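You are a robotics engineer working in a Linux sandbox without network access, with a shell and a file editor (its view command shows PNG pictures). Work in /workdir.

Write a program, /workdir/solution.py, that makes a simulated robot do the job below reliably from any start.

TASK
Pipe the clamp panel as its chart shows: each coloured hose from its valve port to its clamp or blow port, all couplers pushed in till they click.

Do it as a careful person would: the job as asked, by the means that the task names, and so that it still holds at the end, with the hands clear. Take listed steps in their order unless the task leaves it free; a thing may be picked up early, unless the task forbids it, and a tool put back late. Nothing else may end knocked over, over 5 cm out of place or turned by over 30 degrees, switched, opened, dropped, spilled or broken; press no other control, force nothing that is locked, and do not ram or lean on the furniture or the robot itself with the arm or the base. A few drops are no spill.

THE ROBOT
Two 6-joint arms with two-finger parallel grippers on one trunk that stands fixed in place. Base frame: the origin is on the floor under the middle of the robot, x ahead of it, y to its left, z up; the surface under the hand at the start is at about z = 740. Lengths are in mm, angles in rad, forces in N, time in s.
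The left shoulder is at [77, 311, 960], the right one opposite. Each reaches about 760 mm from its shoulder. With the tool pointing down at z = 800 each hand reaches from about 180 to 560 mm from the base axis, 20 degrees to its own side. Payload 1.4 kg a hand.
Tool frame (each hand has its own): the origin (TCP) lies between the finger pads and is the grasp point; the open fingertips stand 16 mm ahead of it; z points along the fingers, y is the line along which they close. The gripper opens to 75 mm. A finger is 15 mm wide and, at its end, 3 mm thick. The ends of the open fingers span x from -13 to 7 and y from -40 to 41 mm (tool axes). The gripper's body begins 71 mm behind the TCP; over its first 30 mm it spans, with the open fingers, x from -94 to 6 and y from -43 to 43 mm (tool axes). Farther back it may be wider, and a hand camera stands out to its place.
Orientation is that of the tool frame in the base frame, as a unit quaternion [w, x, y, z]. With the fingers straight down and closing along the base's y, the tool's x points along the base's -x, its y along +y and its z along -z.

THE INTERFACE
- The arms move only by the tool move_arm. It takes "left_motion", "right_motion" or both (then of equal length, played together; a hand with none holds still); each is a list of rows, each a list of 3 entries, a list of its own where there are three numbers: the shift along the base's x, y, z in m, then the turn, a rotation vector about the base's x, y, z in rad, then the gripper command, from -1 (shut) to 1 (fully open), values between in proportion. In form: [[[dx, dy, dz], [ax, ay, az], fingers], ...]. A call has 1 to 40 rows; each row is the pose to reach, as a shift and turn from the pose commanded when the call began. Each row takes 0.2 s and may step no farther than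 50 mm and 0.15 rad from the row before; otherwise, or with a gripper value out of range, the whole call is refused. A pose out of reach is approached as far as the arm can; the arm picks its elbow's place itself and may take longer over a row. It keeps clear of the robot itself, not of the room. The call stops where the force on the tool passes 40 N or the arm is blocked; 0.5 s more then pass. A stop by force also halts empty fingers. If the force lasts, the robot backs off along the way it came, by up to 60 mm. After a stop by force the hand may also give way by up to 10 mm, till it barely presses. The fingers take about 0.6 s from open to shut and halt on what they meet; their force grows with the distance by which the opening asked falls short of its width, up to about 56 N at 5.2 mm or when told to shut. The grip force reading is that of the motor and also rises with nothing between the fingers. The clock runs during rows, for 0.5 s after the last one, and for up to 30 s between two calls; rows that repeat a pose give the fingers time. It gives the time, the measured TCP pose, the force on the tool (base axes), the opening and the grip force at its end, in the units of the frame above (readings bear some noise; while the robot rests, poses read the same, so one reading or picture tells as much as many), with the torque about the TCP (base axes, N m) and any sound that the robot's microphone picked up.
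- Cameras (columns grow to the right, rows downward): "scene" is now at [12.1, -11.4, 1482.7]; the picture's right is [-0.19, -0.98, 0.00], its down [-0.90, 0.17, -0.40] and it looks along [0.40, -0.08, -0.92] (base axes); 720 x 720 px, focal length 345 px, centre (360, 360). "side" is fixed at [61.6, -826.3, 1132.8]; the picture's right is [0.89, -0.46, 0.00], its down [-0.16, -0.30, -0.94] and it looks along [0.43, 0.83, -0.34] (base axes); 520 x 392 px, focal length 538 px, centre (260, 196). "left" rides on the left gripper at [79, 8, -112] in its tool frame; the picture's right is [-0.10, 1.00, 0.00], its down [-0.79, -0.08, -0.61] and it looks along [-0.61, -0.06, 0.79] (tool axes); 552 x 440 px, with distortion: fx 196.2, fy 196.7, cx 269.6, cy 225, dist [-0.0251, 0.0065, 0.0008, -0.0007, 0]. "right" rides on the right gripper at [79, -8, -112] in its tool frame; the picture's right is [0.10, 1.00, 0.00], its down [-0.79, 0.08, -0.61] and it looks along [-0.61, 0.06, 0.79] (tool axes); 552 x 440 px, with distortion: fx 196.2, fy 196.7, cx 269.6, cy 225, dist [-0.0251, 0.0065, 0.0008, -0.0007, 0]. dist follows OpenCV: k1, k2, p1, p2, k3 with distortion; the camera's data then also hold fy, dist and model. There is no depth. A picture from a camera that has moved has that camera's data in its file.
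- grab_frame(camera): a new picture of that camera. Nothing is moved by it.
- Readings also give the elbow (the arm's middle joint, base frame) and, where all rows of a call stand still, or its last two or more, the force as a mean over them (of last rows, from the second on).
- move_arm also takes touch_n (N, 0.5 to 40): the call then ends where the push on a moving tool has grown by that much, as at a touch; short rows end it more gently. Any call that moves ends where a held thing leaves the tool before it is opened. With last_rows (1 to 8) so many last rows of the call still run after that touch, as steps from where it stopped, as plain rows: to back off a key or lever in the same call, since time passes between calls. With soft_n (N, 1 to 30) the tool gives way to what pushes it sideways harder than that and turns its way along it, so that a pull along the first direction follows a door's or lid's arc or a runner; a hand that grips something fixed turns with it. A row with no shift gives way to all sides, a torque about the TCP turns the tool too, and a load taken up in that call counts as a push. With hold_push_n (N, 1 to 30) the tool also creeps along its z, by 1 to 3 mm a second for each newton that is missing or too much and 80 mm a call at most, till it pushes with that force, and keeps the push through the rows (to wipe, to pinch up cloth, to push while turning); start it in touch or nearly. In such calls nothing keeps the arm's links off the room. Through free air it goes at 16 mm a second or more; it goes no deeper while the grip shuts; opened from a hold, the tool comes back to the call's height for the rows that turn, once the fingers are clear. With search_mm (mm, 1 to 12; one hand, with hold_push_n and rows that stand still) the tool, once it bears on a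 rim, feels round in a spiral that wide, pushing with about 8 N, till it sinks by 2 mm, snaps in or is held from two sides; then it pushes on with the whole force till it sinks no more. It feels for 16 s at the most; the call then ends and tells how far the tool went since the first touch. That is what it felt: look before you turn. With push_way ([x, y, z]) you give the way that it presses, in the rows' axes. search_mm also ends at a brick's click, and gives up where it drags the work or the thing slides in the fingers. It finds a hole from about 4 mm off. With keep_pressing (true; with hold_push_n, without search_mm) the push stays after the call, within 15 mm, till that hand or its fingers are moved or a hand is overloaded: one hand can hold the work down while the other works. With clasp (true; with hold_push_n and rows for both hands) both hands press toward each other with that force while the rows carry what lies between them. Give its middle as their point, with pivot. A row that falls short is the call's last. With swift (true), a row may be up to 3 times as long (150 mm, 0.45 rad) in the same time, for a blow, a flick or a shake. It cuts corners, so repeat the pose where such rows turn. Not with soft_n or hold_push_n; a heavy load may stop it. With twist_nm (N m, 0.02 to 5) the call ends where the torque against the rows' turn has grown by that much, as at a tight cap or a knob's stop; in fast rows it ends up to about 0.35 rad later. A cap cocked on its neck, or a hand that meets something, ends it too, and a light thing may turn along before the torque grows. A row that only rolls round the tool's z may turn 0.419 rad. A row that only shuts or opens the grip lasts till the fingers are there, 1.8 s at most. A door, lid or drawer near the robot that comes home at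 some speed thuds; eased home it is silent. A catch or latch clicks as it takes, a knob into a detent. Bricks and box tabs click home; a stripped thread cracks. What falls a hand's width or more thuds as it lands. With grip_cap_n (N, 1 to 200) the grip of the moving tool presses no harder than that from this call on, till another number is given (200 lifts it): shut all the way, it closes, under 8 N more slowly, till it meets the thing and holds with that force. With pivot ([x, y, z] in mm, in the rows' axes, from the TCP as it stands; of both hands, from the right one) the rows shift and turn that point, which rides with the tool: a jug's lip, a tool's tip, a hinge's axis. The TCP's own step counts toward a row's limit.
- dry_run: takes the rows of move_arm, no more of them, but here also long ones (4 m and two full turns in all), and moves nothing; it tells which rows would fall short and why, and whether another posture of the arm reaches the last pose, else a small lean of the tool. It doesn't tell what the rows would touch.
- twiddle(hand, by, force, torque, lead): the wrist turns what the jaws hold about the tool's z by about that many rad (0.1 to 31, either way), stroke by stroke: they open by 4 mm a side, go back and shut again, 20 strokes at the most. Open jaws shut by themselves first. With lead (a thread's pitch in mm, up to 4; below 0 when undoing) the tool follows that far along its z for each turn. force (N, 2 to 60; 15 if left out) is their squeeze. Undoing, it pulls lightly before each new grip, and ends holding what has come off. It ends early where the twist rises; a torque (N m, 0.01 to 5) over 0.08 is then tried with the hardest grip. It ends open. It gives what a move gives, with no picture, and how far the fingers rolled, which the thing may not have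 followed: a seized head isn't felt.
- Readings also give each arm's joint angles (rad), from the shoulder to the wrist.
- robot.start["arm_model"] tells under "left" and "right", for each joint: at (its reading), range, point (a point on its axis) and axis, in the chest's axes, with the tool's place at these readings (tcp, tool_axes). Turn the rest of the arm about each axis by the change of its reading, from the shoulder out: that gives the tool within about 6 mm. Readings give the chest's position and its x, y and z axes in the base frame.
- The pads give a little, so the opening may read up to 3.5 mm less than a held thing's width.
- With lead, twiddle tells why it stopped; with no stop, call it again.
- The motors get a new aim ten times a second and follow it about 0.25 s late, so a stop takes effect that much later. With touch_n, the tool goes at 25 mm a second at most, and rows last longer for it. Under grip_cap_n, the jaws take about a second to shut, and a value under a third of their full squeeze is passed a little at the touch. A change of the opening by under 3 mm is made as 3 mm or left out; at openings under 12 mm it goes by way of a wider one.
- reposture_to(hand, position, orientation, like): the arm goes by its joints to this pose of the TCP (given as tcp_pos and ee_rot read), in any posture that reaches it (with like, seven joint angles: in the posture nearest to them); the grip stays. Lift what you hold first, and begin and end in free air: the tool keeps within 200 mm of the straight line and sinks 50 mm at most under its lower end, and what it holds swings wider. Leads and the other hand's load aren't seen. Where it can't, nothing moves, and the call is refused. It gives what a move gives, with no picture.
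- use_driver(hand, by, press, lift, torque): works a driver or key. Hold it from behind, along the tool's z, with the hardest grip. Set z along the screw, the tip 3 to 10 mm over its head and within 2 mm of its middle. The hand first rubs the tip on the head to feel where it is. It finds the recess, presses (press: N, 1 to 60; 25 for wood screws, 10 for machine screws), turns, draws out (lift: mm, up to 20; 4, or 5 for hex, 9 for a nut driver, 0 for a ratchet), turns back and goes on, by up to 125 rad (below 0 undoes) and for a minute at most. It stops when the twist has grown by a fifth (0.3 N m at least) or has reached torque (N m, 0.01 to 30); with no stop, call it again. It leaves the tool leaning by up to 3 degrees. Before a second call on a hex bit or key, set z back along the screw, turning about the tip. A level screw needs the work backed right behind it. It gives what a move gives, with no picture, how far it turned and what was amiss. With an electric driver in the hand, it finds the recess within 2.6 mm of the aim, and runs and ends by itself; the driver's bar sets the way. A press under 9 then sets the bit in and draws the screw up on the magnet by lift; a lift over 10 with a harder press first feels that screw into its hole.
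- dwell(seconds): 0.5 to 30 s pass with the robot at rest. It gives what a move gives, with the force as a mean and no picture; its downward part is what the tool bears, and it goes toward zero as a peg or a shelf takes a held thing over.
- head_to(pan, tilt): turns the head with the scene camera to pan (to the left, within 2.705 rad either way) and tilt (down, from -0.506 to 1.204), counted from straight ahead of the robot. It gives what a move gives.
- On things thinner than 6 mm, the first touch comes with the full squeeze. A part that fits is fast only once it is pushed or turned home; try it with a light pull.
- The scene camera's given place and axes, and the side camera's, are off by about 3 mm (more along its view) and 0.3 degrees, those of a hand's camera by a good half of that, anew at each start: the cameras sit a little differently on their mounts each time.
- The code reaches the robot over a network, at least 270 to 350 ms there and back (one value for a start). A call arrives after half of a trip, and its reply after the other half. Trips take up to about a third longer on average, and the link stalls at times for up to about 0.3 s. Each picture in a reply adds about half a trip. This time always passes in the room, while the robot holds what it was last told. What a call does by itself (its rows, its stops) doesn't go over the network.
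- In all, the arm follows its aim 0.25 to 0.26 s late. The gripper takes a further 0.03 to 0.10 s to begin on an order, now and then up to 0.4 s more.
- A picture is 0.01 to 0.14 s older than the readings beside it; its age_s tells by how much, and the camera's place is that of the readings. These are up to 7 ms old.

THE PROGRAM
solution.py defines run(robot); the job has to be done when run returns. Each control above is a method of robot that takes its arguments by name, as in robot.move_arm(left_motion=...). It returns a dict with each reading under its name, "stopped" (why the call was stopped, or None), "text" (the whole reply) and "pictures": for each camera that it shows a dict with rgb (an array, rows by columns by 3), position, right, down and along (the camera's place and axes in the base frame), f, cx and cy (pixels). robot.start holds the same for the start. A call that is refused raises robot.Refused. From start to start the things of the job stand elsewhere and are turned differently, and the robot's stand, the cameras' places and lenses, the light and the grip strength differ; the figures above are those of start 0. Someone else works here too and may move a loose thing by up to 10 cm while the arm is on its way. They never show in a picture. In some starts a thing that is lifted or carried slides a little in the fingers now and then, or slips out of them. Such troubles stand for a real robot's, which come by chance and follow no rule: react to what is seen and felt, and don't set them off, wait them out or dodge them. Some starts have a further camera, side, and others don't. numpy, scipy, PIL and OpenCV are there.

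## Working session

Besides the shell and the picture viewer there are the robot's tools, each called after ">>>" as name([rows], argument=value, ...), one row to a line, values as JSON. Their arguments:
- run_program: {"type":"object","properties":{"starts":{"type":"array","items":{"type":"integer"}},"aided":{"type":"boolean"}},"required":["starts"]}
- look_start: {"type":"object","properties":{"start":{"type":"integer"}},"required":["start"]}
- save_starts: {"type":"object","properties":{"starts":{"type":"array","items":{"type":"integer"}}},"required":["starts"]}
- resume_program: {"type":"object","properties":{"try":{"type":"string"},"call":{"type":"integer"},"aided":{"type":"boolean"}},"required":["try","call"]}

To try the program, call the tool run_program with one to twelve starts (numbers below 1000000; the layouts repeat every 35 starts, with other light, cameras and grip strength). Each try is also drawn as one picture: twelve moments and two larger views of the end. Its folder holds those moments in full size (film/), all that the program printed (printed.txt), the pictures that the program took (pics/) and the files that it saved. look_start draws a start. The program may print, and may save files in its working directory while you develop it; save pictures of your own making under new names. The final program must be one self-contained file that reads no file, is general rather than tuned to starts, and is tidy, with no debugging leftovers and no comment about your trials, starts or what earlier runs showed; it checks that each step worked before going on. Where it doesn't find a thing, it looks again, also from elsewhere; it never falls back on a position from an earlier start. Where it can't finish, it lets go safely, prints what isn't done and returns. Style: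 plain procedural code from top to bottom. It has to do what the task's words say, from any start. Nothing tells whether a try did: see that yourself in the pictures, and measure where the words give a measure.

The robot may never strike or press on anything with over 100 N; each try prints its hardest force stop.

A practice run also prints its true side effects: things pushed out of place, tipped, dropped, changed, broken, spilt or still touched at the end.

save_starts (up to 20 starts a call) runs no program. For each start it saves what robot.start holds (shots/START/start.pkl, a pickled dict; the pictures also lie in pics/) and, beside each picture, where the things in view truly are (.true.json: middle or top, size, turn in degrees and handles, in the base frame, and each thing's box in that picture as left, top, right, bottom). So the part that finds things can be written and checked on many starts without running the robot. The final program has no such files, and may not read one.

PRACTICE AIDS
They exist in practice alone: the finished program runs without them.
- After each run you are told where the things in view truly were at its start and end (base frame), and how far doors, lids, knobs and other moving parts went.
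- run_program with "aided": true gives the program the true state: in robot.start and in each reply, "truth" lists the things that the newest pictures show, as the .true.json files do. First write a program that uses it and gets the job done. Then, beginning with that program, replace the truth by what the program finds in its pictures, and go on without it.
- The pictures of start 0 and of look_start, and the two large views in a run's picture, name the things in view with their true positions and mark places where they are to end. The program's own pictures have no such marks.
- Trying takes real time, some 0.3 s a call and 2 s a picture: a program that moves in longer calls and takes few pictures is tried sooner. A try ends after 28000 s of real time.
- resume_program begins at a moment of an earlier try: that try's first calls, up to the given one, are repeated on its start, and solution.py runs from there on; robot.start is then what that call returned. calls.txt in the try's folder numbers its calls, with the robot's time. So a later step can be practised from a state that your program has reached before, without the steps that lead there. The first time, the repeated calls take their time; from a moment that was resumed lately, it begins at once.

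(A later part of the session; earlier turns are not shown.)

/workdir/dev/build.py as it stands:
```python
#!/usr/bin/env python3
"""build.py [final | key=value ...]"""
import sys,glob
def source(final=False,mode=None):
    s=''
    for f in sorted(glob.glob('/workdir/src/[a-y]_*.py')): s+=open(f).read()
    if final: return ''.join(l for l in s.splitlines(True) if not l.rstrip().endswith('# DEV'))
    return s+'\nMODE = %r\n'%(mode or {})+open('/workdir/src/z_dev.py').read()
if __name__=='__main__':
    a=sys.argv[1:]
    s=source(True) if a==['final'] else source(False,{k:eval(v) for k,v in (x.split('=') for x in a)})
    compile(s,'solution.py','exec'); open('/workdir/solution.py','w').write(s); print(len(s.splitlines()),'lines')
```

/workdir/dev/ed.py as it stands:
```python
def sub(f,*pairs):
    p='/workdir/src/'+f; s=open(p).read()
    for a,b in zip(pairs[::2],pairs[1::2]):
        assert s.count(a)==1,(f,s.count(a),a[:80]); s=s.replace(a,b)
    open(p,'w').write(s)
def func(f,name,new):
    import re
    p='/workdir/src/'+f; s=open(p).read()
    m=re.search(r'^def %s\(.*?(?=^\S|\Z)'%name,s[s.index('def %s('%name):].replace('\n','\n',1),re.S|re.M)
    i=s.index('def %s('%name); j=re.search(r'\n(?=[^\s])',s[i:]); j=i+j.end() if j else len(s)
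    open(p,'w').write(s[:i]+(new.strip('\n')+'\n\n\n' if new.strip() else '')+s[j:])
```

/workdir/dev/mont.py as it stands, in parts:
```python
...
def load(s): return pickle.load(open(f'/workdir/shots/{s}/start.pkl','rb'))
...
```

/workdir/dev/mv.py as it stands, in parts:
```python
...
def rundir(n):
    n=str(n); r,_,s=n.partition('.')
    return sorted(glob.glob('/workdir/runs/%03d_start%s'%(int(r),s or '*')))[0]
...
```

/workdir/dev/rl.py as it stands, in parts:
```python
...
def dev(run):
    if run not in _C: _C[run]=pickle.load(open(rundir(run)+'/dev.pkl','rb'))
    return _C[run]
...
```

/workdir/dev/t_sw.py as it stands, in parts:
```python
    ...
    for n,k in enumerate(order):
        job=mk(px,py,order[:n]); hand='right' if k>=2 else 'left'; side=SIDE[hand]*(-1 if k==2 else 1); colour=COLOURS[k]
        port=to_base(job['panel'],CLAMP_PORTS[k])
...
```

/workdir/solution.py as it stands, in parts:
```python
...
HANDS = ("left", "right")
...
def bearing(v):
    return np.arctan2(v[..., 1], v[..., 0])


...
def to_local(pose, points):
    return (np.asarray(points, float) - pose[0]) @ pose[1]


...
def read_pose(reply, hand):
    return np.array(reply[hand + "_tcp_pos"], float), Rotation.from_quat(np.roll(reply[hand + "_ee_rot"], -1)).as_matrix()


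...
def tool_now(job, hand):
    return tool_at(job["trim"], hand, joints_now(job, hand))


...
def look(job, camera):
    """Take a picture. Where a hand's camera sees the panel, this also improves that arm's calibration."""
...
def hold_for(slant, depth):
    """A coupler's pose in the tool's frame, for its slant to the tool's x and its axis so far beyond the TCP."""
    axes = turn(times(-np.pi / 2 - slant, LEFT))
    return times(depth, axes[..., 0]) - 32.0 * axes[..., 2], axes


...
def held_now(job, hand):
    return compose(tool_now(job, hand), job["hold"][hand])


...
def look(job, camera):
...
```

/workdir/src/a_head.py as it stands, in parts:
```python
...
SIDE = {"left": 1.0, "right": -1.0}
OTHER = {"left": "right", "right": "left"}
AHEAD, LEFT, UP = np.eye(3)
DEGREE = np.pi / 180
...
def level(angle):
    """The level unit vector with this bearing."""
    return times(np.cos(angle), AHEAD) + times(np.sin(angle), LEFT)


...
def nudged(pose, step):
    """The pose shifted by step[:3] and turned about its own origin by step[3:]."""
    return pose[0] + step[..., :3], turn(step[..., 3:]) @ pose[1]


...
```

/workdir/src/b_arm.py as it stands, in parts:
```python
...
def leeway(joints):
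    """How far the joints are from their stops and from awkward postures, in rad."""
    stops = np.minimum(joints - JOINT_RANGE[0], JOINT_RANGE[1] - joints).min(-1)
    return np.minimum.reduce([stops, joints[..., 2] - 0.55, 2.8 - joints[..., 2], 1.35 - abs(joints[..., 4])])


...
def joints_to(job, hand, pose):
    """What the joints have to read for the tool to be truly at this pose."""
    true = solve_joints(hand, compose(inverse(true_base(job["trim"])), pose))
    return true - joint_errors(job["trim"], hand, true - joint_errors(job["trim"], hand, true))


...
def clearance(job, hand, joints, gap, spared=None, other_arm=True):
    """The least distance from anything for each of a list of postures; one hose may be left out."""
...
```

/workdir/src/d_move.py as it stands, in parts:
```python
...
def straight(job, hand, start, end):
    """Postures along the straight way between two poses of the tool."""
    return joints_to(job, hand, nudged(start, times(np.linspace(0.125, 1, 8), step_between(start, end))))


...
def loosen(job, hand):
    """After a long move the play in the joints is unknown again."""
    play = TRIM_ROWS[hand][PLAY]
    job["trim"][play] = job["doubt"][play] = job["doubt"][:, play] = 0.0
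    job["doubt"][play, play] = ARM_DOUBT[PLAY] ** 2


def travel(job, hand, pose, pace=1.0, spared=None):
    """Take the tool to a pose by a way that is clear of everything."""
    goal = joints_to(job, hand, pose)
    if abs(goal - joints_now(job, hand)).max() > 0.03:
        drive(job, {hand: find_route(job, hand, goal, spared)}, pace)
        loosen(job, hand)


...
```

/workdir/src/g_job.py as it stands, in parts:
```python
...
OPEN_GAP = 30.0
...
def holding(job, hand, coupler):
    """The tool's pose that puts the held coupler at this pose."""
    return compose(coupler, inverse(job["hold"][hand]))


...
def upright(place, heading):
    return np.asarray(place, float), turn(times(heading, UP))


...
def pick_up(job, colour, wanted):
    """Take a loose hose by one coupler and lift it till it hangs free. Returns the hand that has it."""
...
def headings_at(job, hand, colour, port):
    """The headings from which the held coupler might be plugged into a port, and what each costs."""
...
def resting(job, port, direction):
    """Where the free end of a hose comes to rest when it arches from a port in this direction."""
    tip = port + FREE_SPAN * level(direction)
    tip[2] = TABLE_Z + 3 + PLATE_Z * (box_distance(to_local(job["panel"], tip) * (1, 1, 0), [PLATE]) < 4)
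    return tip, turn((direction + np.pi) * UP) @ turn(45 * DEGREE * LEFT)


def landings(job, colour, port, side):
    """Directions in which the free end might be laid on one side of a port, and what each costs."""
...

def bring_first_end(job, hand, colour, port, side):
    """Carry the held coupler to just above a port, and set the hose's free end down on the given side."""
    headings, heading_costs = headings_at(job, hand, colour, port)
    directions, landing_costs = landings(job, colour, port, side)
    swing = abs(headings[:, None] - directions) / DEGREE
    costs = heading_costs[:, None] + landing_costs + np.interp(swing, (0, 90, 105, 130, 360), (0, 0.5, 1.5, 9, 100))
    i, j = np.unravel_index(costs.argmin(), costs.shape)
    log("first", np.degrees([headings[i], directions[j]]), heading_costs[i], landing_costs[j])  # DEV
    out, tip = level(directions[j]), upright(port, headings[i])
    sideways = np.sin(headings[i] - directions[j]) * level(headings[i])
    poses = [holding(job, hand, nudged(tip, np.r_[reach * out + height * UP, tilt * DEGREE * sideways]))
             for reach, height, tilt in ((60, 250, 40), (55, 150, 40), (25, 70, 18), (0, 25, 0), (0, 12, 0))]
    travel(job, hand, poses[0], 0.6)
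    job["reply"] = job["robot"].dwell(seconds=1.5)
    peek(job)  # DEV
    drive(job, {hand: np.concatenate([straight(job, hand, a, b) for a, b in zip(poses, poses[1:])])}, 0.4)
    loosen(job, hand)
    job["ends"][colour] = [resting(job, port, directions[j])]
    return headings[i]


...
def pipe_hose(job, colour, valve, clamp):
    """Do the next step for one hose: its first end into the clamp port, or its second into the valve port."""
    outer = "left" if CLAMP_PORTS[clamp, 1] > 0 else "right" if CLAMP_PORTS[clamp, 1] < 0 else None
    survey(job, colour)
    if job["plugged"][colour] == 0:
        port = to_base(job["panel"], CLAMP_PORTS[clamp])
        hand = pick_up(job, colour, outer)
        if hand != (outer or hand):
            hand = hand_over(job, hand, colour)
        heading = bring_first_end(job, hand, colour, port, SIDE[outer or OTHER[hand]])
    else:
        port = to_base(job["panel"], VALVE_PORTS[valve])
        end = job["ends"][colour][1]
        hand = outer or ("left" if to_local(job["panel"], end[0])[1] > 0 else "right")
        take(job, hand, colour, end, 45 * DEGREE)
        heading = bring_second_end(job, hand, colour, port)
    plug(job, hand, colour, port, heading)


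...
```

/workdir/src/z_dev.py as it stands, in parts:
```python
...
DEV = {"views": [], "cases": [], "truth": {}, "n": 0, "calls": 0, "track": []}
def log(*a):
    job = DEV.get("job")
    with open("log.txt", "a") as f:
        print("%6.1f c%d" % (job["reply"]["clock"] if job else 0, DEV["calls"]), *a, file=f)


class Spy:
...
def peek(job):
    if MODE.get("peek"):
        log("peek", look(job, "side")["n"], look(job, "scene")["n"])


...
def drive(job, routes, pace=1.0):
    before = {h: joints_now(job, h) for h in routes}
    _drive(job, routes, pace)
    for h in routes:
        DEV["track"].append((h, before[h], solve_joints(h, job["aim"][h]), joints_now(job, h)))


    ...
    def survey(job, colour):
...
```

```bash
cd /workdir/src; PYTHONPATH=../dev python3 - <<'E'
from ed import *
func('g_job.py','bring_first_end','''
def bring_first_end(job, hand, colour, port):
    """Carry the held coupler to just above a port, tilted on the way so that the free end lands on the hand's side."""
    headings, heading_costs = headings_at(job, hand, colour, port)
    directions, landing_costs = landings(job, colour, port, SIDE[hand])
    swing = abs(headings[:, None] - directions) / DEGREE
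    costs = heading_costs[:, None] + landing_costs + np.interp(swing, (0, 100, 130, 150, 360), (0, 0.3, 1.5, 9, 100))
    i, j = np.unravel_index(costs.argmin(), costs.shape)
    heading, out = headings[i], level(directions[j])
    plans = []
    for lag in (0.3, 0.45, 0.6, 0.75):
        poses = [holding(job, hand, nudged(upright(port, heading + part * lag * (directions[j] - heading)),
                                           np.r_[reach * out + height * UP, tilt * DEGREE * np.cross(UP, out)]))
                 for reach, height, tilt, part in ((55, 250, 35, 1), (55, 125, 40, 1), (28, 70, 18, 0.3), (0, 25, 0, 0), (0, 12, 0, 0))]
        route = np.concatenate([straight(job, hand, a, b) for a, b in zip(poses[:1] + poses, poses)])
        plans.append((min(leeway(route).min() / 0.15, clearance(job, hand, route, 15, colour).min() / 15, 1.0), poses[0], route))
    _, top, route = max(plans, key=lambda plan: plan[0])
    log("first", np.degrees([heading, directions[j]]), heading_costs[i], landing_costs[j], [round(p[0], 2) for p in plans])  # DEV
    travel(job, hand, top, 0.6)
    job["reply"] = job["robot"].dwell(seconds=1.5)
    peek(job)  # DEV
    drive(job, {hand: route}, 0.4)
    loosen(job, hand)
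    job["ends"][colour] = [resting(job, port, directions[j])]
    return heading
''')
sub('g_job.py','bring_first_end(job, hand, colour, port, SIDE[outer or OTHER[hand]])','bring_first_end(job, hand, colour, port)')
E
cd ../dev; sed -i 's/side=SIDE\[hand\]\*(-1 if k==2 else 1)/side=SIDE[hand]/' t_sw.py; python3 t_sw.py | grep yellow; python3 build.py truth=1 peek=1
```

```text
350 -60 yellow [ 82. -48.] 1.9 3.0 -0.13/ 30 0.13/ 30 0.13/ 30 0.11/ 30 0.08/ 24 -0.19/ 15
350 90 yellow [ 78. -52.] 0.0 2.0 0.32/ 30 0.34/ 30 0.37/ 30 0.37/ 23 0.07/ 15 -0.60/  8
300 -10 yellow [106. -20.] 0.0 7.5 -0.32/ 30 0.17/ 30 0.31/ 30 0.31/ 30 0.28/ 30 -0.12/ 30
300 40 yellow [102. -20.] 0.2 7.5 -0.06/ 30 0.29/ 30 0.38/ 30 0.38/ 30 0.29/ 30 -0.29/ 29
1210 lines
```

>>> run_program(starts=[12], aided=true)

```text
start 12: the program ran to its end; ended at 133 s after 64 calls; force stops 0; side effects: none; picture: runs/016_start12/film.png
truly, at the start (base frame, mm): red air hose middle [371.0, -314.0, 745.0]; red coupler middle [505.0, -354.0, 748.0], turned -108.0 degrees; red coupler middle [239.0, -267.0, 748.0], turned -108.0 degrees; blue air hose middle [387.0, 180.0, 745.0]; blue coupler middle [527.0, 166.0, 748.0], turned -94.0 degrees; blue coupler middle [247.0, 186.0, 748.0], turned -94.0 degrees; yellow air hose middle [378.0, -236.0, 745.0]; yellow coupler middle [515.0, -267.0, 748.0], turned -104.0 degrees; yellow coupler middle [244.0, -197.0, 748.0], turned -104.0 degrees; green air hose middle [459.0, 300.0, 745.0]; green coupler middle [598.0, 285.0, 748.0], turned -95.0 degrees; green coupler middle [319.0, 307.0, 748.0], turned -95.0 degrees; black air hose middle [453.0, 245.0, 745.0]; black coupler middle [593.0, 228.0, 748.0], turned -95.0 degrees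; black coupler middle [314.0, 252.0, 748.0], turned -95.0 degrees; black knurled nut middle [290.0, -455.0, 748.0], turned -90.0 degrees
truly, at the end (base frame, mm): red air hose middle [371.0, -314.0, 745.0]; red coupler middle [505.0, -354.0, 748.0], turned -108.0 degrees; red coupler middle [239.0, -267.0, 748.0], turned -108.0 degrees; blue air hose middle [387.0, 180.0, 745.0]; blue coupler middle [527.0, 166.0, 748.0], turned -94.0 degrees; blue coupler middle [247.0, 186.0, 748.0], turned -94.0 degrees; yellow air hose middle [363.0, -10.0, 829.0]; yellow coupler middle [471.0, -36.0, 758.0], turned -144.0 degrees; yellow coupler middle [280.0, -10.0, 794.0], turned -12.0 degrees; green air hose middle [459.0, 300.0, 745.0]; green coupler middle [598.0, 285.0, 748.0], turned -95.0 degrees; green coupler middle [319.0, 307.0, 748.0], turned -95.0 degrees; black air hose middle [453.0, 245.0, 745.0]; black coupler middle [593.0, 228.0, 748.0], turned -95.0 degrees; black coupler middle [314.0, 252.0, 748.0], turned -95.0 degrees; black knurled nut middle [290.0, -455.0, 748.0], turned -90.0 degrees
(Spy(robot))
    ~~~~^^^^^^^^^^^^
  File "solution.py", line 1062, in run
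    pipe_hose(job, COLOURS[k], k, k)
    ~~~~~~~~~^^^^^^^^^^^^^^^^^^^^^^^
  File "solution.py", line 1037, in pipe_hose
    take(job, hand, colour, end, 45 * DEGREE)
    ~~~~^^^^^^^^^^^^^^^^^^^^^^^^^^^^^^^^^^^^^
  File "solution.py", line 1155, in g
    t = time.process_time(); r = f(job, *a, **k)
                                 ~^^^^^^^^^^^^^^
  File "solution.py", line 839, in take
    raise RuntimeError(f"the {hand} hand can't get at the {colour} coupler")
RuntimeError: the right hand can't get at the yellow coupler

plugged {'red': 0, 'blue': 0, 'yellow': 1, 'green': 0, 'black': 0} clock 130.3
```

```bash
cd /workdir/dev; ./lg 016 40; python3 rl.py 016 18,19,24,27 2 1.3
```

```text
  51.2 c27 survey yellow [(([ 184.4, -262. ,    8. ]), ([-1. ,  0.3,  0. ])), (([-125.4, -182. ,    8. ]), ([ 1. , -0.3,  0. ]))]
  51.2 c28 peek 15
  51.2 c28 pick_up yellow
  51.2 c28 take right yellow
  62.5 c32    case free yellow true-guess [0. 0. 0.] [-0.  0.]
  77.4 c37 bring_first_end right yellow
  77.4 c37 first [ 78.  -52.2] 1.5424436886876736 2.012764529755442 [1.0, np.float64(0.94), np.float64(0.82), np.float64(0.76)]
  83.3 c41 peek 18 19
  92.3 c42 plug right yellow
  95.8 c45    case held yellow true-guess [-0.2  0.1  1.7] [ 0.3 -0. ]
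 102.6 c50    case held yellow true-guess [-0.3 -0.9 -1.1] [0.1 0.1]
 105.8 c51 push_home right
 107.8 c52    push 1 reached 3.5 [-0.9 -0.6] true (([-1. ,  0. , -2.5]), 1) F [-1.9, -1.6, 2.8]
 110.1 c53    push 8 reached 8.4 [ 0.9 -3.2] true (([ 0. ,  0. , -8.5]), 1) F [-0.5, 0.6, 6.1]
 112.4 c54    push 14 reached 12.5 [-1.5 -5.9] true (([  0. ,   0. , -11.5]), 1) F [0.9, 0.0, 14.2]
 112.4 c55    ! snap None
 114.5 c55    push 18 reached 16.2 [-1.8 -8.4] true (([  0. ,   0. , -14.5]), 1) F [1.2, 4.0, 15.7]
 120.6 c57 let_go right
 130.3 c63 survey yellow [(([-70. ,  -0. ,  35.5]), ([0., 0., 1.])), (([133.9, -31.2,   3.6]), ([-0.6,  0.3,  0.7]))]
 130.3 c64 peek 27
 130.3 c64 take right yellow
 130.3 c64 Traceback (most recent call last):
RuntimeError: the right hand can't get at the yellow coupler
```

View /workdir/view/a.png

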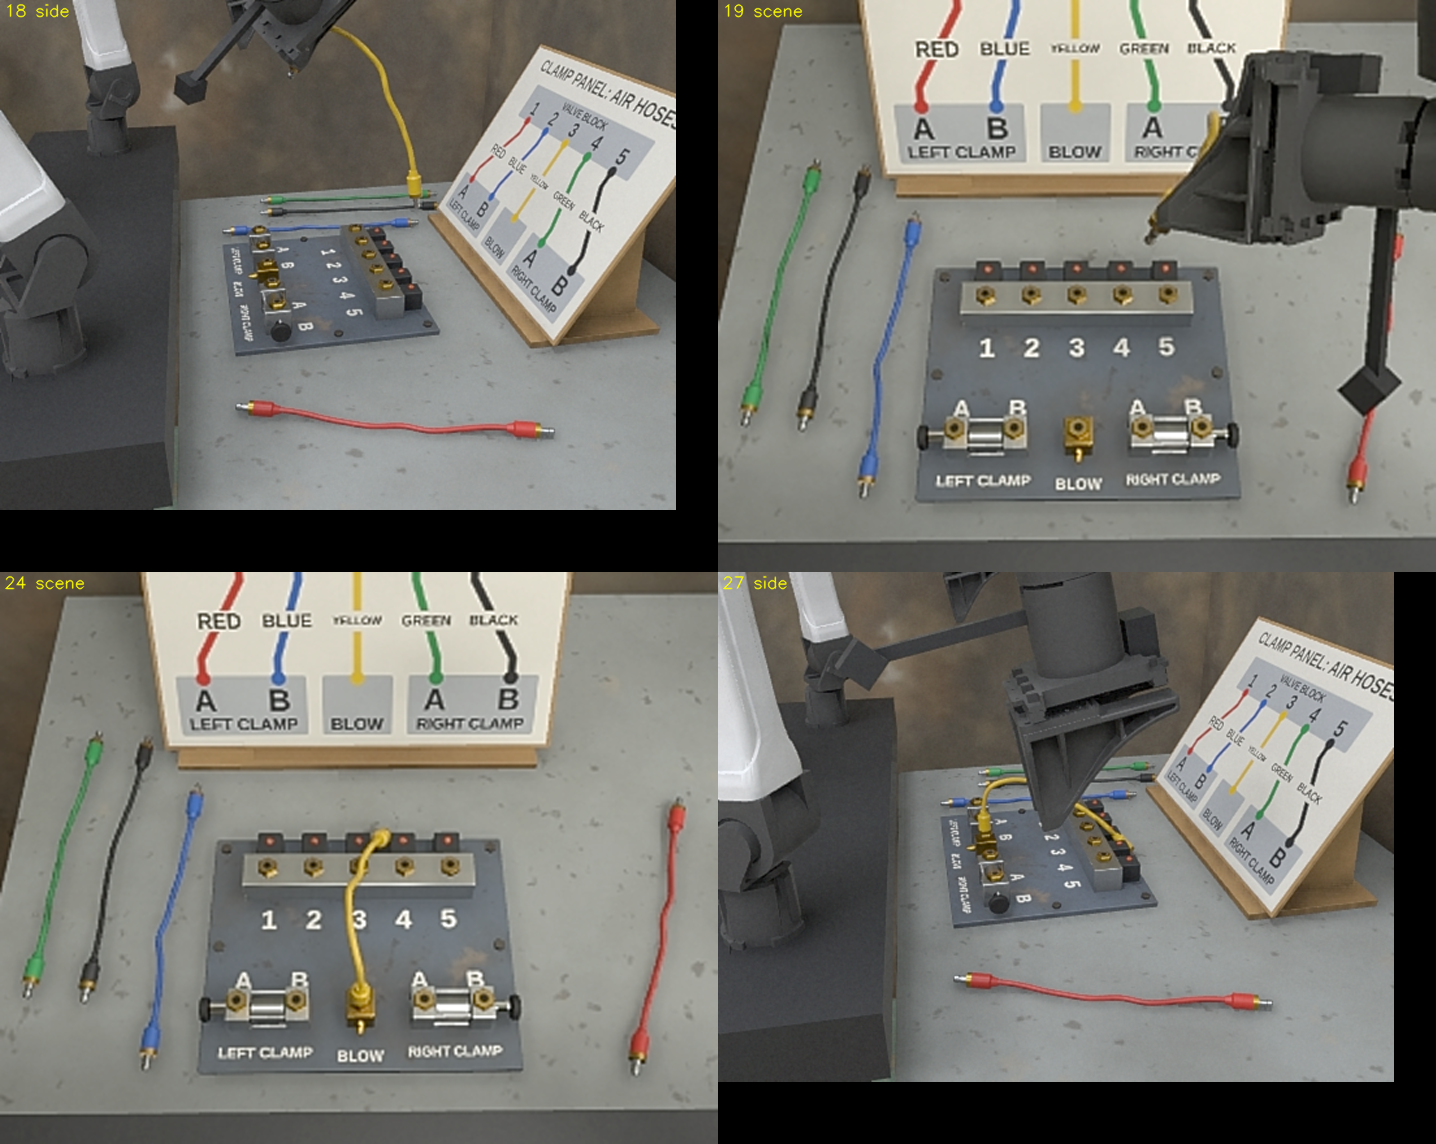

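```bash
cd /workdir/dev; cat > t_x.py <<'E'
from rl import *
for run,ns in (('016',(18,19,20,21,22,24,27)),('015',(18,19,24,27,41,42))):
  d=dev(run); job=d['state']
  for n in ns:
    v=d['views'][n-1]
    print(run,n,v['camera'])
    for t in v['truth']:
        if ('yellow' if n<40 else 'green') in t['name']: print('   ',t['name'],t['centre'],t.get('tilt'),np.array(t['corners']).round().tolist() if 'hose' in t['name'] else '')
E
python3 t_x.py
```

```text
016 18 side
    yellow air hose [398.0, -100.0, 1035.0] None [[327.0, -74.0, 1075.0], [446.0, -112.0, 936.0], [446.0, -112.0, 936.0], [327.0, -74.0, 1075.0]]
    yellow coupler [449.0, -112.0, 913.0] 9 
    yellow coupler [319.0, -63.0, 1055.0] 35 
016 19 scene
    yellow air hose [398.0, -100.0, 1035.0] None [[327.0, -74.0, 1075.0], [445.0, -112.0, 936.0], [445.0, -112.0, 936.0], [327.0, -74.0, 1075.0]]
    yellow coupler [449.0, -113.0, 912.0] 9 
    yellow coupler [319.0, -63.0, 1055.0] 35 
016 20 left
    yellow air hose [360.0, -15.0, 855.0] None [[279.0, -12.0, 844.0], [445.0, -53.0, 802.0], [445.0, -53.0, 802.0], [280.0, -11.0, 859.0]]
    yellow coupler [457.0, -65.0, 786.0] 47 
    yellow coupler [279.0, -12.0, 821.0] 1 
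016 21 right
    yellow air hose [360.0, -15.0, 855.0] None [[279.0, -12.0, 844.0], [445.0, -53.0, 802.0], [445.0, -53.0, 802.0], [280.0, -11.0, 859.0]]
    yellow coupler [457.0, -65.0, 786.0] 47 
    yellow coupler [279.0, -12.0, 821.0] 1 
016 22 left
    yellow air hose [361.0, -15.0, 852.0] None [[280.0, -12.0, 838.0], [447.0, -52.0, 802.0], [447.0, -52.0, 802.0], [281.0, -11.0, 853.0]]
    yellow coupler [460.0, -65.0, 786.0] 48 
    yellow coupler [281.0, -11.0, 814.0] 0 
016 24 scene
    yellow air hose [363.0, -10.0, 829.0] None [[279.0, -11.0, 818.0], [456.0, -30.0, 775.0], [456.0, -30.0, 775.0], [279.0, -11.0, 818.0]]
    yellow coupler [471.0, -36.0, 758.0] 44 
    yellow coupler [280.0, -10.0, 794.0] 1 
016 27 side
    yellow air hose [363.0, -10.0, 829.0] None [[279.0, -11.0, 818.0], [456.0, -30.0, 775.0], [456.0, -30.0, 775.0], [279.0, -11.0, 818.0]]
    yellow coupler [471.0, -36.0, 758.0] 44 
    yellow coupler [280.0, -10.0, 794.0] 1 
015 18 side
    yellow air hose [387.0, 90.0, 1046.0] None [[331.0, 40.0, 1080.0], [331.0, 40.0, 1080.0], [421.0, 129.0, 950.0], [421.0, 129.0, 950.0]]
    yellow coupler [423.0, 132.0, 926.0] 10 
    yellow coupler [322.0, 40.0, 1058.0] 24 
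015 19 scene
    yellow air hose [387.0, 90.0, 1046.0] None [[331.0, 40.0, 1080.0], [331.0, 40.0, 1080.0], [421.0, 129.0, 950.0], [421.0, 129.0, 950.0]]
    yellow coupler [423.0, 132.0, 926.0] 10 
    yellow coupler [322.0, 40.0, 1058.0] 24 
015 24 scene
    yellow air hose [318.0, 67.0, 828.0] None [[279.0, -10.0, 818.0], [279.0, -10.0, 818.0], [361.0, 152.0, 773.0], [361.0, 152.0, 773.0]]
    yellow coupler [370.0, 166.0, 755.0] 44 
    yellow coupler [280.0, -10.0, 794.0] 1 
015 27 side
    yellow air hose [318.0, 67.0, 828.0] None [[279.0, -10.0, 818.0], [279.0, -10.0, 818.0], [361.0, 152.0, 773.0], [361.0, 152.0, 773.0]]
    yellow coupler [370.0, 166.0, 755.0] 44 
    yellow coupler [280.0, -10.0, 794.0] 1 
015 41 left
    green air hose [370.0, -7.0, 1102.0] None [[335.0, 53.0, 1124.0], [395.0, -54.0, 1009.0], [395.0, -54.0, 1009.0], [335.0, 53.0, 1124.0]]
    green coupler [398.0, -58.0, 985.0] 12 
    green coupler [335.0, 53.0, 1100.0] 1 
015 42 right
    green air hose [370.0, -7.0, 1102.0] None [[335.0, 53.0, 1124.0], [395.0, -54.0, 1009.0], [395.0, -54.0, 1009.0], [335.0, 53.0, 1124.0]]
    green coupler [398.0, -58.0, 985.0] 12 
    green coupler [335.0, 53.0, 1100.0] 1 
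```

```bash
cd /workdir/dev; cat > exp.py <<'E'
#!/usr/bin/env python3
"""exp.py RUN file [k=v..] : build a solution that resumes with the state of RUN and runs experiment(job)"""
import sys,pickle
from build import source
from mv import rundir
st=pickle.load(open(rundir(sys.argv[1])+'/dev.pkl','rb'))['state']
s=source(False,{k:eval(v) for k,v in (x.split('=') for x in sys.argv[3:])})
s+='\n'+open(sys.argv[2]).read()+'''
def _run(robot):
    job=pickle.loads(%r); job.update(robot=robot,reply=robot.start); DEV["job"]=job
    job["reply"]=robot.dwell(seconds=0.5)
    job["aim"]={h:read_pose(job["reply"],h) for h in HANDS}
    experiment(job)
'''%pickle.dumps(st)
open('/workdir/solution.py','w').write(s)
E
cat > x1.py <<'E'
def experiment(job):
    hand='right'; job['gap'][hand]=0.0; job['hold'][hand]=hold_for(35*DEGREE,9.5); job['ends']['yellow']=[]; job['plugged']['yellow']=0
    H=40*DEGREE; base=upright((330,-100,1080),H)
    def rec(name):
        v=look(job,'side'); me=held_now(job,hand)
        cs=sorted([t for t in v['truth'] if t['name']=='yellow coupler'],key=lambda t:t['centre'][2])
        d=to_local(me,cs[0]['centre']); log('REC',name,d,'az %.0f'%np.degrees(bearing(d)),cs[0]['tilt'])
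    def go(tilt,toward):
        p=holding(job,hand,nudged(base,np.r_[0,0,0,tilt*DEGREE*np.cross(UP,level(H+toward*DEGREE))]))
        try: drive(job,{hand:straight(job,hand,tool_now(job,hand),p)},0.4)
        except RuntimeError as e: log(e)
        job['reply']=job['robot'].dwell(seconds=1.5); rec((tilt,toward))
    def wait(): job['reply']=job['robot'].dwell(seconds=15); rec('wait')
    go(0,0); wait()
    go(40,-90); wait(); go(20,-90); go(0,0); wait()
    go(60,-90); go(30,-130); go(0,0); wait()
    go(40,0); go(0,0)
    go(30,90); go(0,0); wait()
E
python3 exp.py 016 x1.py; sed -n 34,42p ../runs/016_start12/calls.txt | cut -c1-150
```

```text
34 67.0 s move_arm
35 69.2 s move_arm
36 70.9 s move_arm
37 77.4 s move_arm
38 80.9 s move_arm
39 83.3 s dwell
40 83.8 s grab_frame
41 84.4 s grab_frame
42 92.3 s move_arm
```

>>> resume_program(try="016_start12", call=37, aided=true)

```text
start 12: the program ran to its end; ended at 237 s after 44 calls; force stops 0; side effects: air hose yellow b is still touched; picture: runs/017_start12/film.png
truly, at the start (base frame, mm): red air hose middle [371.0, -314.0, 745.0]; red coupler middle [505.0, -354.0, 748.0], turned -108.0 degrees; red coupler middle [239.0, -267.0, 748.0], turned -108.0 degrees; blue air hose middle [387.0, 180.0, 745.0]; blue coupler middle [527.0, 166.0, 748.0], turned -94.0 degrees; blue coupler middle [247.0, 186.0, 748.0], turned -94.0 degrees; yellow air hose middle [378.0, -236.0, 745.0]; yellow coupler middle [515.0, -267.0, 748.0], turned -104.0 degrees; yellow coupler middle [244.0, -197.0, 748.0], turned -104.0 degrees; green air hose middle [459.0, 300.0, 745.0]; green coupler middle [598.0, 285.0, 748.0], turned -95.0 degrees; green coupler middle [319.0, 307.0, 748.0], turned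 -95.0 degrees; black air hose middle [453.0, 245.0, 745.0]; black coupler middle [593.0, 228.0, 748.0], turned -95.0 degrees; black coupler middle [314.0, 252.0, 748.0], turned -95.0 degrees; black knurled nut middle [290.0, -455.0, 748.0], turned -90.0 degrees
truly, at the end (base frame, mm): red air hose middle [371.0, -314.0, 745.0]; red coupler middle [505.0, -354.0, 748.0], turned -108.0 degrees; red coupler middle [239.0, -267.0, 748.0], turned -108.0 degrees; blue air hose middle [387.0, 180.0, 745.0]; blue coupler middle [527.0, 166.0, 748.0], turned -94.0 degrees; blue coupler middle [247.0, 186.0, 748.0], turned -94.0 degrees; yellow air hose middle [391.0, -84.0, 1099.0]; yellow coupler middle [443.0, -66.0, 981.0], turned -94.0 degrees; yellow coupler middle [327.0, -103.0, 1101.0], turned -50.0 degrees; green air hose middle [459.0, 300.0, 745.0]; green coupler middle [598.0, 285.0, 748.0], turned -95.0 degrees; green coupler middle [319.0, 307.0, 748.0], turned -95.0 degrees; black air hose middle [453.0, 245.0, 745.0]; black coupler middle [593.0, 228.0, 748.0], turned -95.0 degrees; black coupler middle [314.0, 252.0, 748.0], turned -95.0 degrees
plugged {'red': 0, 'blue': 0, 'yellow': 0, 'green': 0, 'black': 0} clock 236.0
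```

```bash
cd /workdir/dev; ls ../runs | tail -1; ./lg 017
```

```text
017_start12
  84.3 c4 REC (0, 0) [111.7 -49.1 -93.8] az -24 12
 100.7 c6 REC wait [111.7 -49.1 -93.8] az -24 12
 108.0 c9 REC (40, -90) [  69.5 -181.1  -25.6] az -69 8
 124.4 c11 REC wait [  70.3 -181.6  -25.1] az -69 8
 130.3 c14 REC (20, -90) [  84.4 -135.3  -68.6] az -58 10
 136.2 c17 REC (0, 0) [109.3 -52.1 -95. ] az -25 11
 152.6 c19 REC wait [109.3 -52.1 -95. ] az -25 11
 161.3 c22 REC (60, -90) [  62.5 -207.5   25.8] az -73 7
 168.6 c25 REC (30, -130) [  15.3 -164.1  -55.7] az -85 11
 175.3 c28 REC (0, 0) [106.4 -54.7 -96.7] az -27 11
 191.7 c30 REC wait [106.4 -54.7 -96.8] az -27 11
 191.7 c31    text ['right hand out of reach, approached as far as the arm can: row 17 (row 17: joint 4 at its end (1 is at the shoulder); short by 3.0 mm and 0.052 rad)']
 196.6 c31 a pose was out of reach
 198.9 c33 REC (40, 0) [183.7 -30.5 -42.6] az -9 8
 206.2 c36 REC (0, 0) [108.6 -50.6 -96.5] az -25 11
 212.8 c39 REC (30, 90) [117.2  98.3 -63.1] az 40 13
 219.5 c42 REC (0, 0) [108.8 -45.7 -98.2] az -23 11
 236.0 c44 REC wait [108.8 -45.7 -98.2] az -23 11
```

```bash
cd /workdir/dev; cat > x1.py <<'E'
def experiment(job):
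    hand='right'; job['gap'][hand]=OPEN_GAP; job['ends']['yellow']=[]; job['plugged']['yellow']=0
    survey(job,'yellow')
    _pg=plan_grasp
    globals()['plan_grasp']=lambda job,hand,colour,end,slant,like=None:_pg(job,hand,colour,end,10*DEGREE,like)
    pick_up(job,'yellow',hand); log(job['hold'][hand])
    H=-10*DEGREE; base=upright((400,-300,1080),H)
    def rec(name):
        v=look(job,'side'); me=held_now(job,hand)
        cs=sorted([t for t in v['truth'] if t['name']=='yellow coupler'],key=lambda t:t['centre'][2])
        d=to_local(me,cs[0]['centre']); log('REC',v['n'],name,d,'az %.0f'%np.degrees(bearing(d)),cs[0]['tilt'])
    def go(tilt,toward,dz=0):
        p=holding(job,hand,nudged(base,np.r_[0,0,dz,tilt*DEGREE*np.cross(UP,level(H+toward*DEGREE))]))
        try: drive(job,{hand:[joints_to(job,hand,p)]},0.4)
        except RuntimeError as e: log(e)
        job['reply']=job['robot'].dwell(seconds=1.5); rec((tilt,toward))
    go(0,0)
    go(30,-90); go(0,0)
    go(30,90); go(0,0)
    go(90,0); go(130,0,40)
E
python3 exp.py 016 x1.py truth=1
```

```text
(no output)
```

>>> resume_program(try="016_start12", call=28, aided=true)

```text
start 12: the program ran to its end; ended at 127 s after 34 calls; force stops 0; side effects: air hose yellow b is still touched; picture: runs/018_start12/film.png
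truly, at the start (base frame, mm): red air hose middle [371.0, -314.0, 745.0]; red coupler middle [505.0, -354.0, 748.0], turned -108.0 degrees; red coupler middle [239.0, -267.0, 748.0], turned -108.0 degrees; blue air hose middle [387.0, 180.0, 745.0]; blue coupler middle [527.0, 166.0, 748.0], turned -94.0 degrees; blue coupler middle [247.0, 186.0, 748.0], turned -94.0 degrees; yellow air hose middle [378.0, -236.0, 745.0]; yellow coupler middle [515.0, -267.0, 748.0], turned -104.0 degrees; yellow coupler middle [244.0, -197.0, 748.0], turned -104.0 degrees; green air hose middle [459.0, 300.0, 745.0]; green coupler middle [598.0, 285.0, 748.0], turned -95.0 degrees; green coupler middle [319.0, 307.0, 748.0], turned -95.0 degrees; black air hose middle [453.0, 245.0, 745.0]; black coupler middle [593.0, 228.0, 748.0], turned -95.0 degrees; black coupler middle [314.0, 252.0, 748.0], turned -95.0 degrees; black knurled nut middle [290.0, -455.0, 748.0], turned -90.0 degrees
truly, at the end (base frame, mm): red air hose middle [371.0, -314.0, 745.0]; red coupler middle [505.0, -354.0, 748.0], turned -108.0 degrees; red coupler middle [239.0, -267.0, 748.0], turned -108.0 degrees; blue air hose middle [387.0, 180.0, 745.0]; blue coupler middle [527.0, 166.0, 748.0], turned -94.0 degrees; blue coupler middle [247.0, 186.0, 748.0], turned -94.0 degrees; yellow air hose middle [494.0, -329.0, 1006.0]; yellow coupler middle [525.0, -341.0, 873.0], turned -115.0 degrees; yellow coupler middle [414.0, -307.0, 1064.0], turned -96.0 degrees; green air hose middle [459.0, 300.0, 745.0]; green coupler middle [598.0, 285.0, 748.0], turned -95.0 degrees; green coupler middle [319.0, 307.0, 748.0], turned -95.0 degrees; black air hose middle [453.0, 245.0, 745.0]; black coupler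 middle [593.0, 228.0, 748.0], turned -95.0 degrees; black coupler middle [314.0, 252.0, 748.0], turned -95.0 degrees; black knurled nut middle [370.0, -455.0, 748.0], turned -90.0 degrees
plugged {'red': 0, 'blue': 0, 'yellow': 0, 'green': 0, 'black': 0} clock 125.7
```

```bash
cd /workdir/dev; ./lg 018
```

```text
  55.2 c4 survey yellow [(([ 184.4, -262. ,    8. ]), ([-1. ,  0.3,  0. ])), (([-125.4, -182. ,    8. ]), ([ 1. , -0.3,  0. ]))]
  55.2 c4 pick_up yellow right
  55.2 c4 take right yellow
  64.7 c8    case free yellow true-guess [0. 0. 0.] [-0.  0.]
  79.7 c13 (([29.5,  0. , 16.9]), ([[-0.2,  0. , -1. ],
  85.7 c16 REC 6 (0, 0) [114.2 -58.3 -90.8] az -27 12
  92.3 c19 REC 7 (30, -90) [  79.1 -165.2  -44.2] az -64 9
  99.0 c22 REC 8 (0, 0) [111.2 -61.1 -93.5] az -29 11
 105.6 c25 REC 9 (30, 90) [117.9  95.4 -64.9] az 39 13
 112.3 c28 REC 10 (0, 0) [111.8 -49.3 -97.2] az -24 11
 112.3 c29    text ['right hand out of reach, approached as far as the arm can: row 26 (row 26: joint 4 at its end (1 is at the shoulder); short by 3.0 mm and 0.087 rad)']
 119.0 c29 a pose was out of reach
 121.3 c31 REC 11 (90, 0) [218.1 -17.8  29.3] az -5 6
 121.3 c32    text ['right hand out of reach, approached as far as the arm can: row 3 (row 3: joint 4 at its end (1 is at the shoulder); short by 6.0 mm and 0.087 rad)']
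 123.4 c32 a pose was out of reach
 125.7 c34 REC 12 (130, 0) [218.6 -18.1  31.9] az -5 5
```

```bash
cd /workdir/dev; python3 rl.py 018 6,7,9,11 2 1.4
```

```text
Traceback (most recent call last):
  File "/workdir/dev/rl.py", line 20, in <module>
    v=getview(a[1],n); im=(255*(v['rgb']/255)**.75).astype(np.uint8)
  File "/workdir/dev/rl.py", line 13, in getview
    m=dev(run)['views'][n-1]; f=sorted([g for g in glob.glob(rundir(run)+'/pics/*.png') if '/000_' not in g],key=lambda g:int(os.path.basename(g).split('_')[0]))[n-1][:-4]; assert f.endswith(m['camera'])
                                                                                                                                                                                    ~~~~~~~~~~^^^^^^^^^^^^^
AssertionError
```

View /workdir/view/a.png

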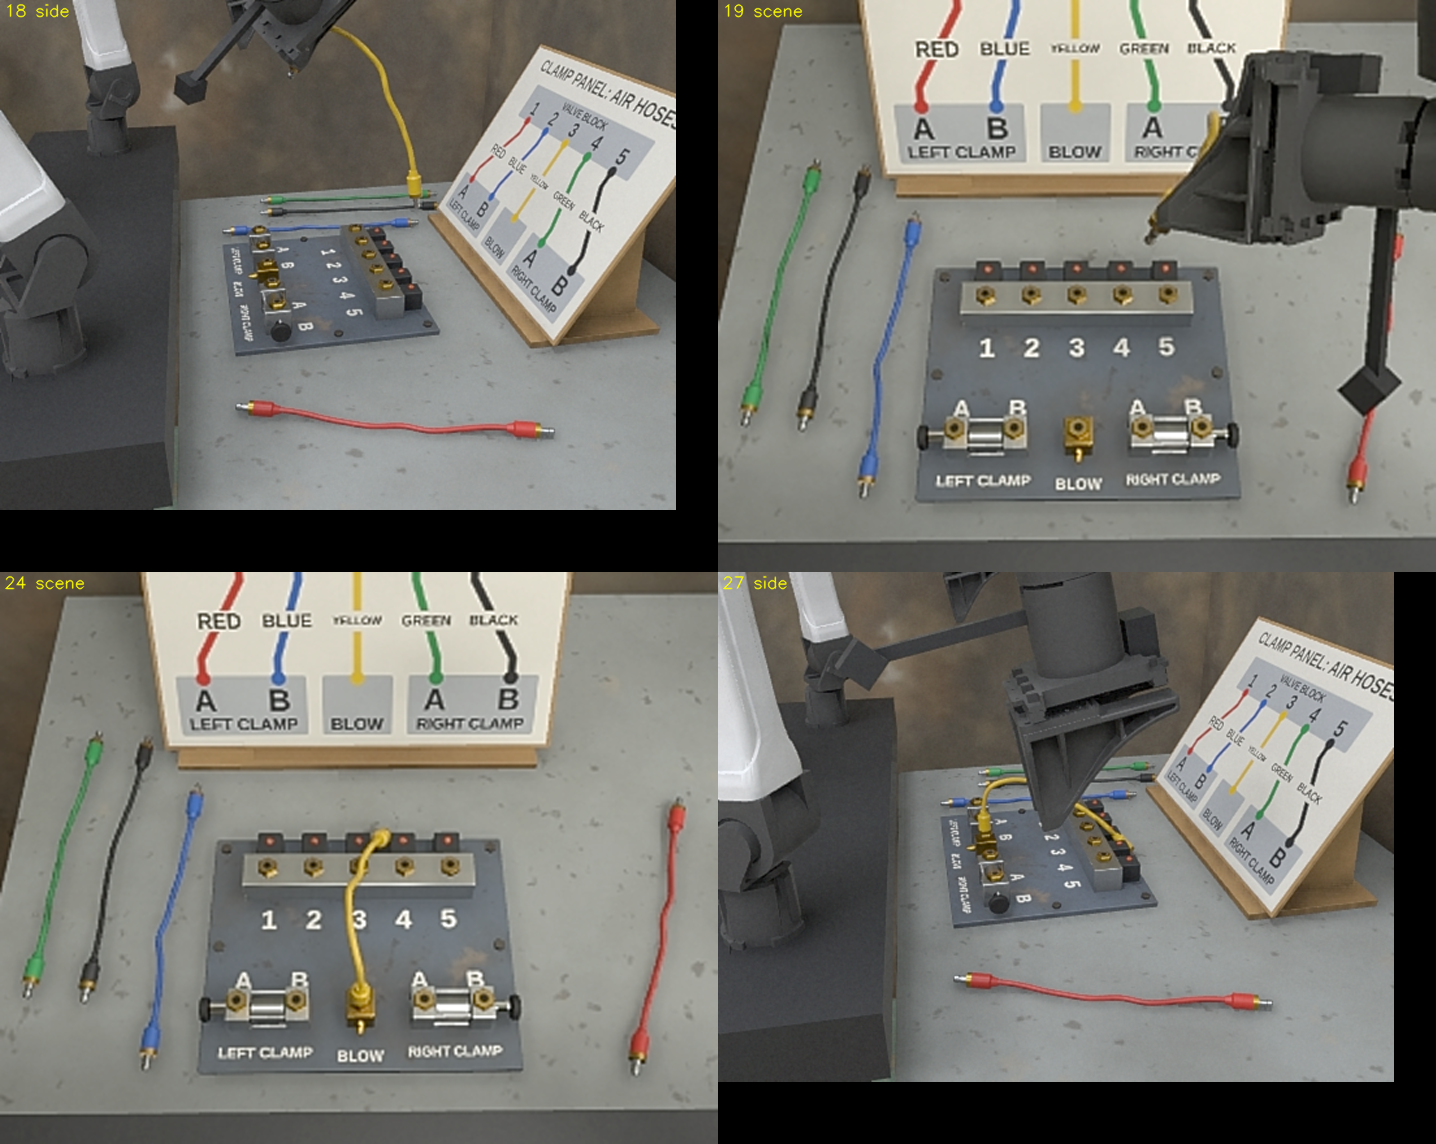

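```bash
cd /workdir/dev; ls ../runs/018_start12/pics | grep png | tr '\n' ' '; python3 - <<'E'
s=open('rl.py').read()
s=s.replace("[n-1][:-4]; assert","[n-1-len(dev(run)['views'])][:-4]; assert")
open('rl.py','w').write(s)
E
python3 rl.py 018 6,7,9,11 2 1.4
```

```text
036_side.png 038_scene.png 039_left.png 040_right.png 043_right.png 045_right.png 057_side.png 061_side.png 065_side.png 069_side.png 073_side.png 077_side.png 081_side.png 
```

View /workdir/view/a.png

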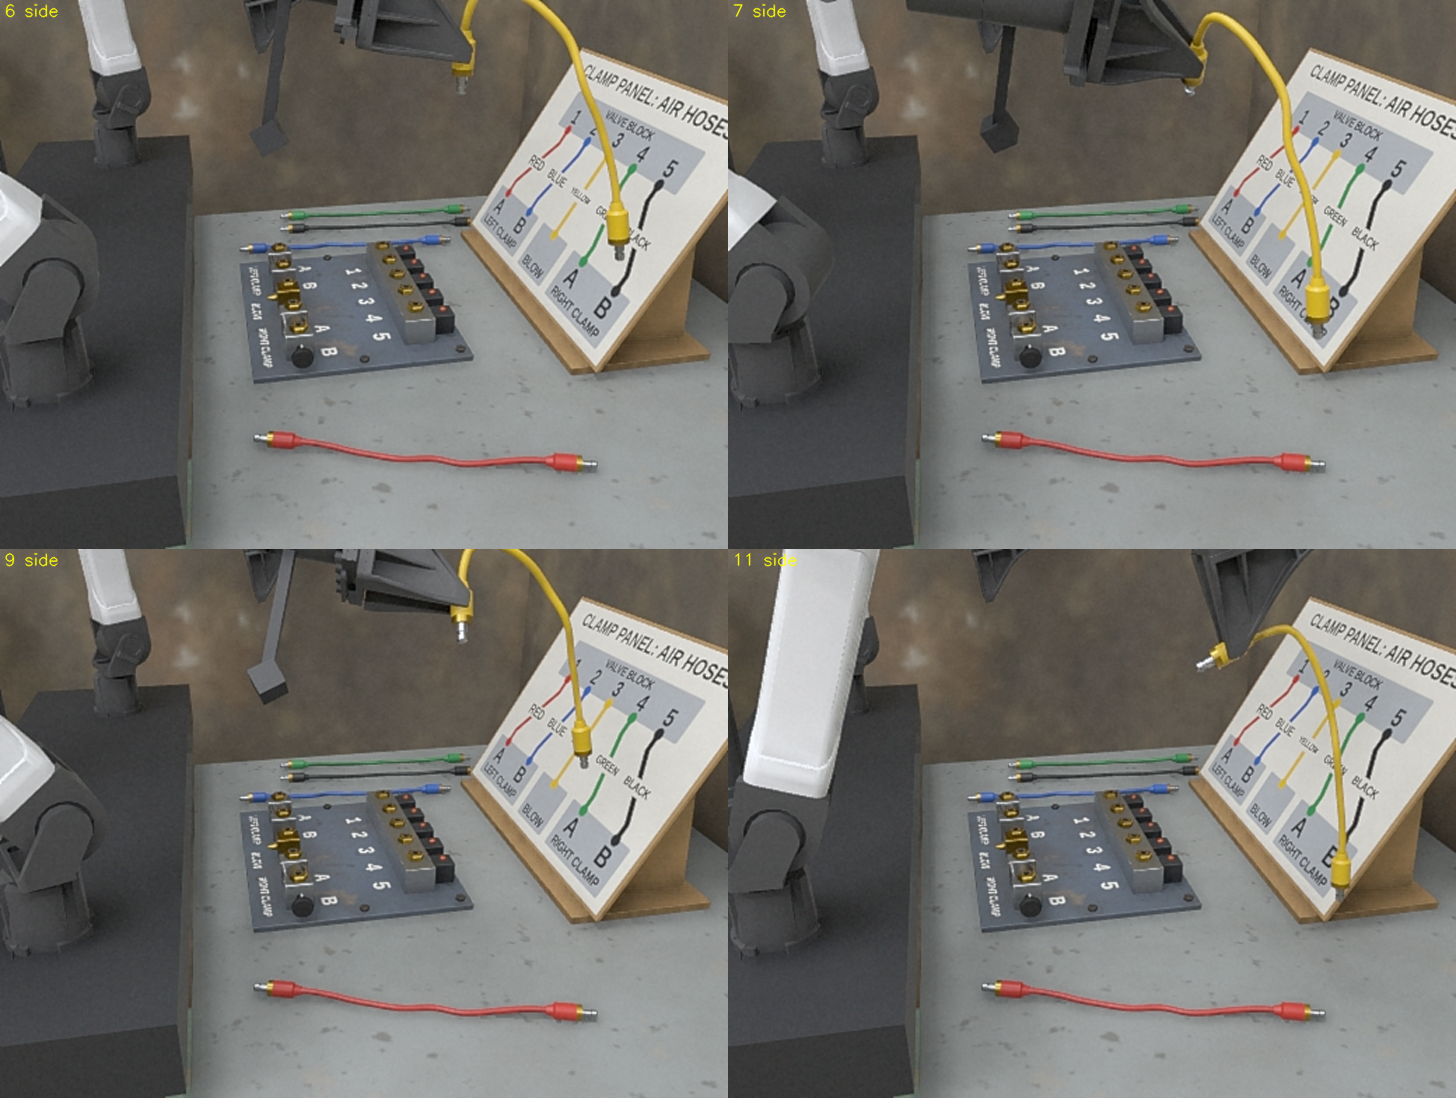

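```bash
cd /workdir/dev; python3 rl.py 015 34,37,40,42,43,44 3 1.0
```

```text
(no output)
```

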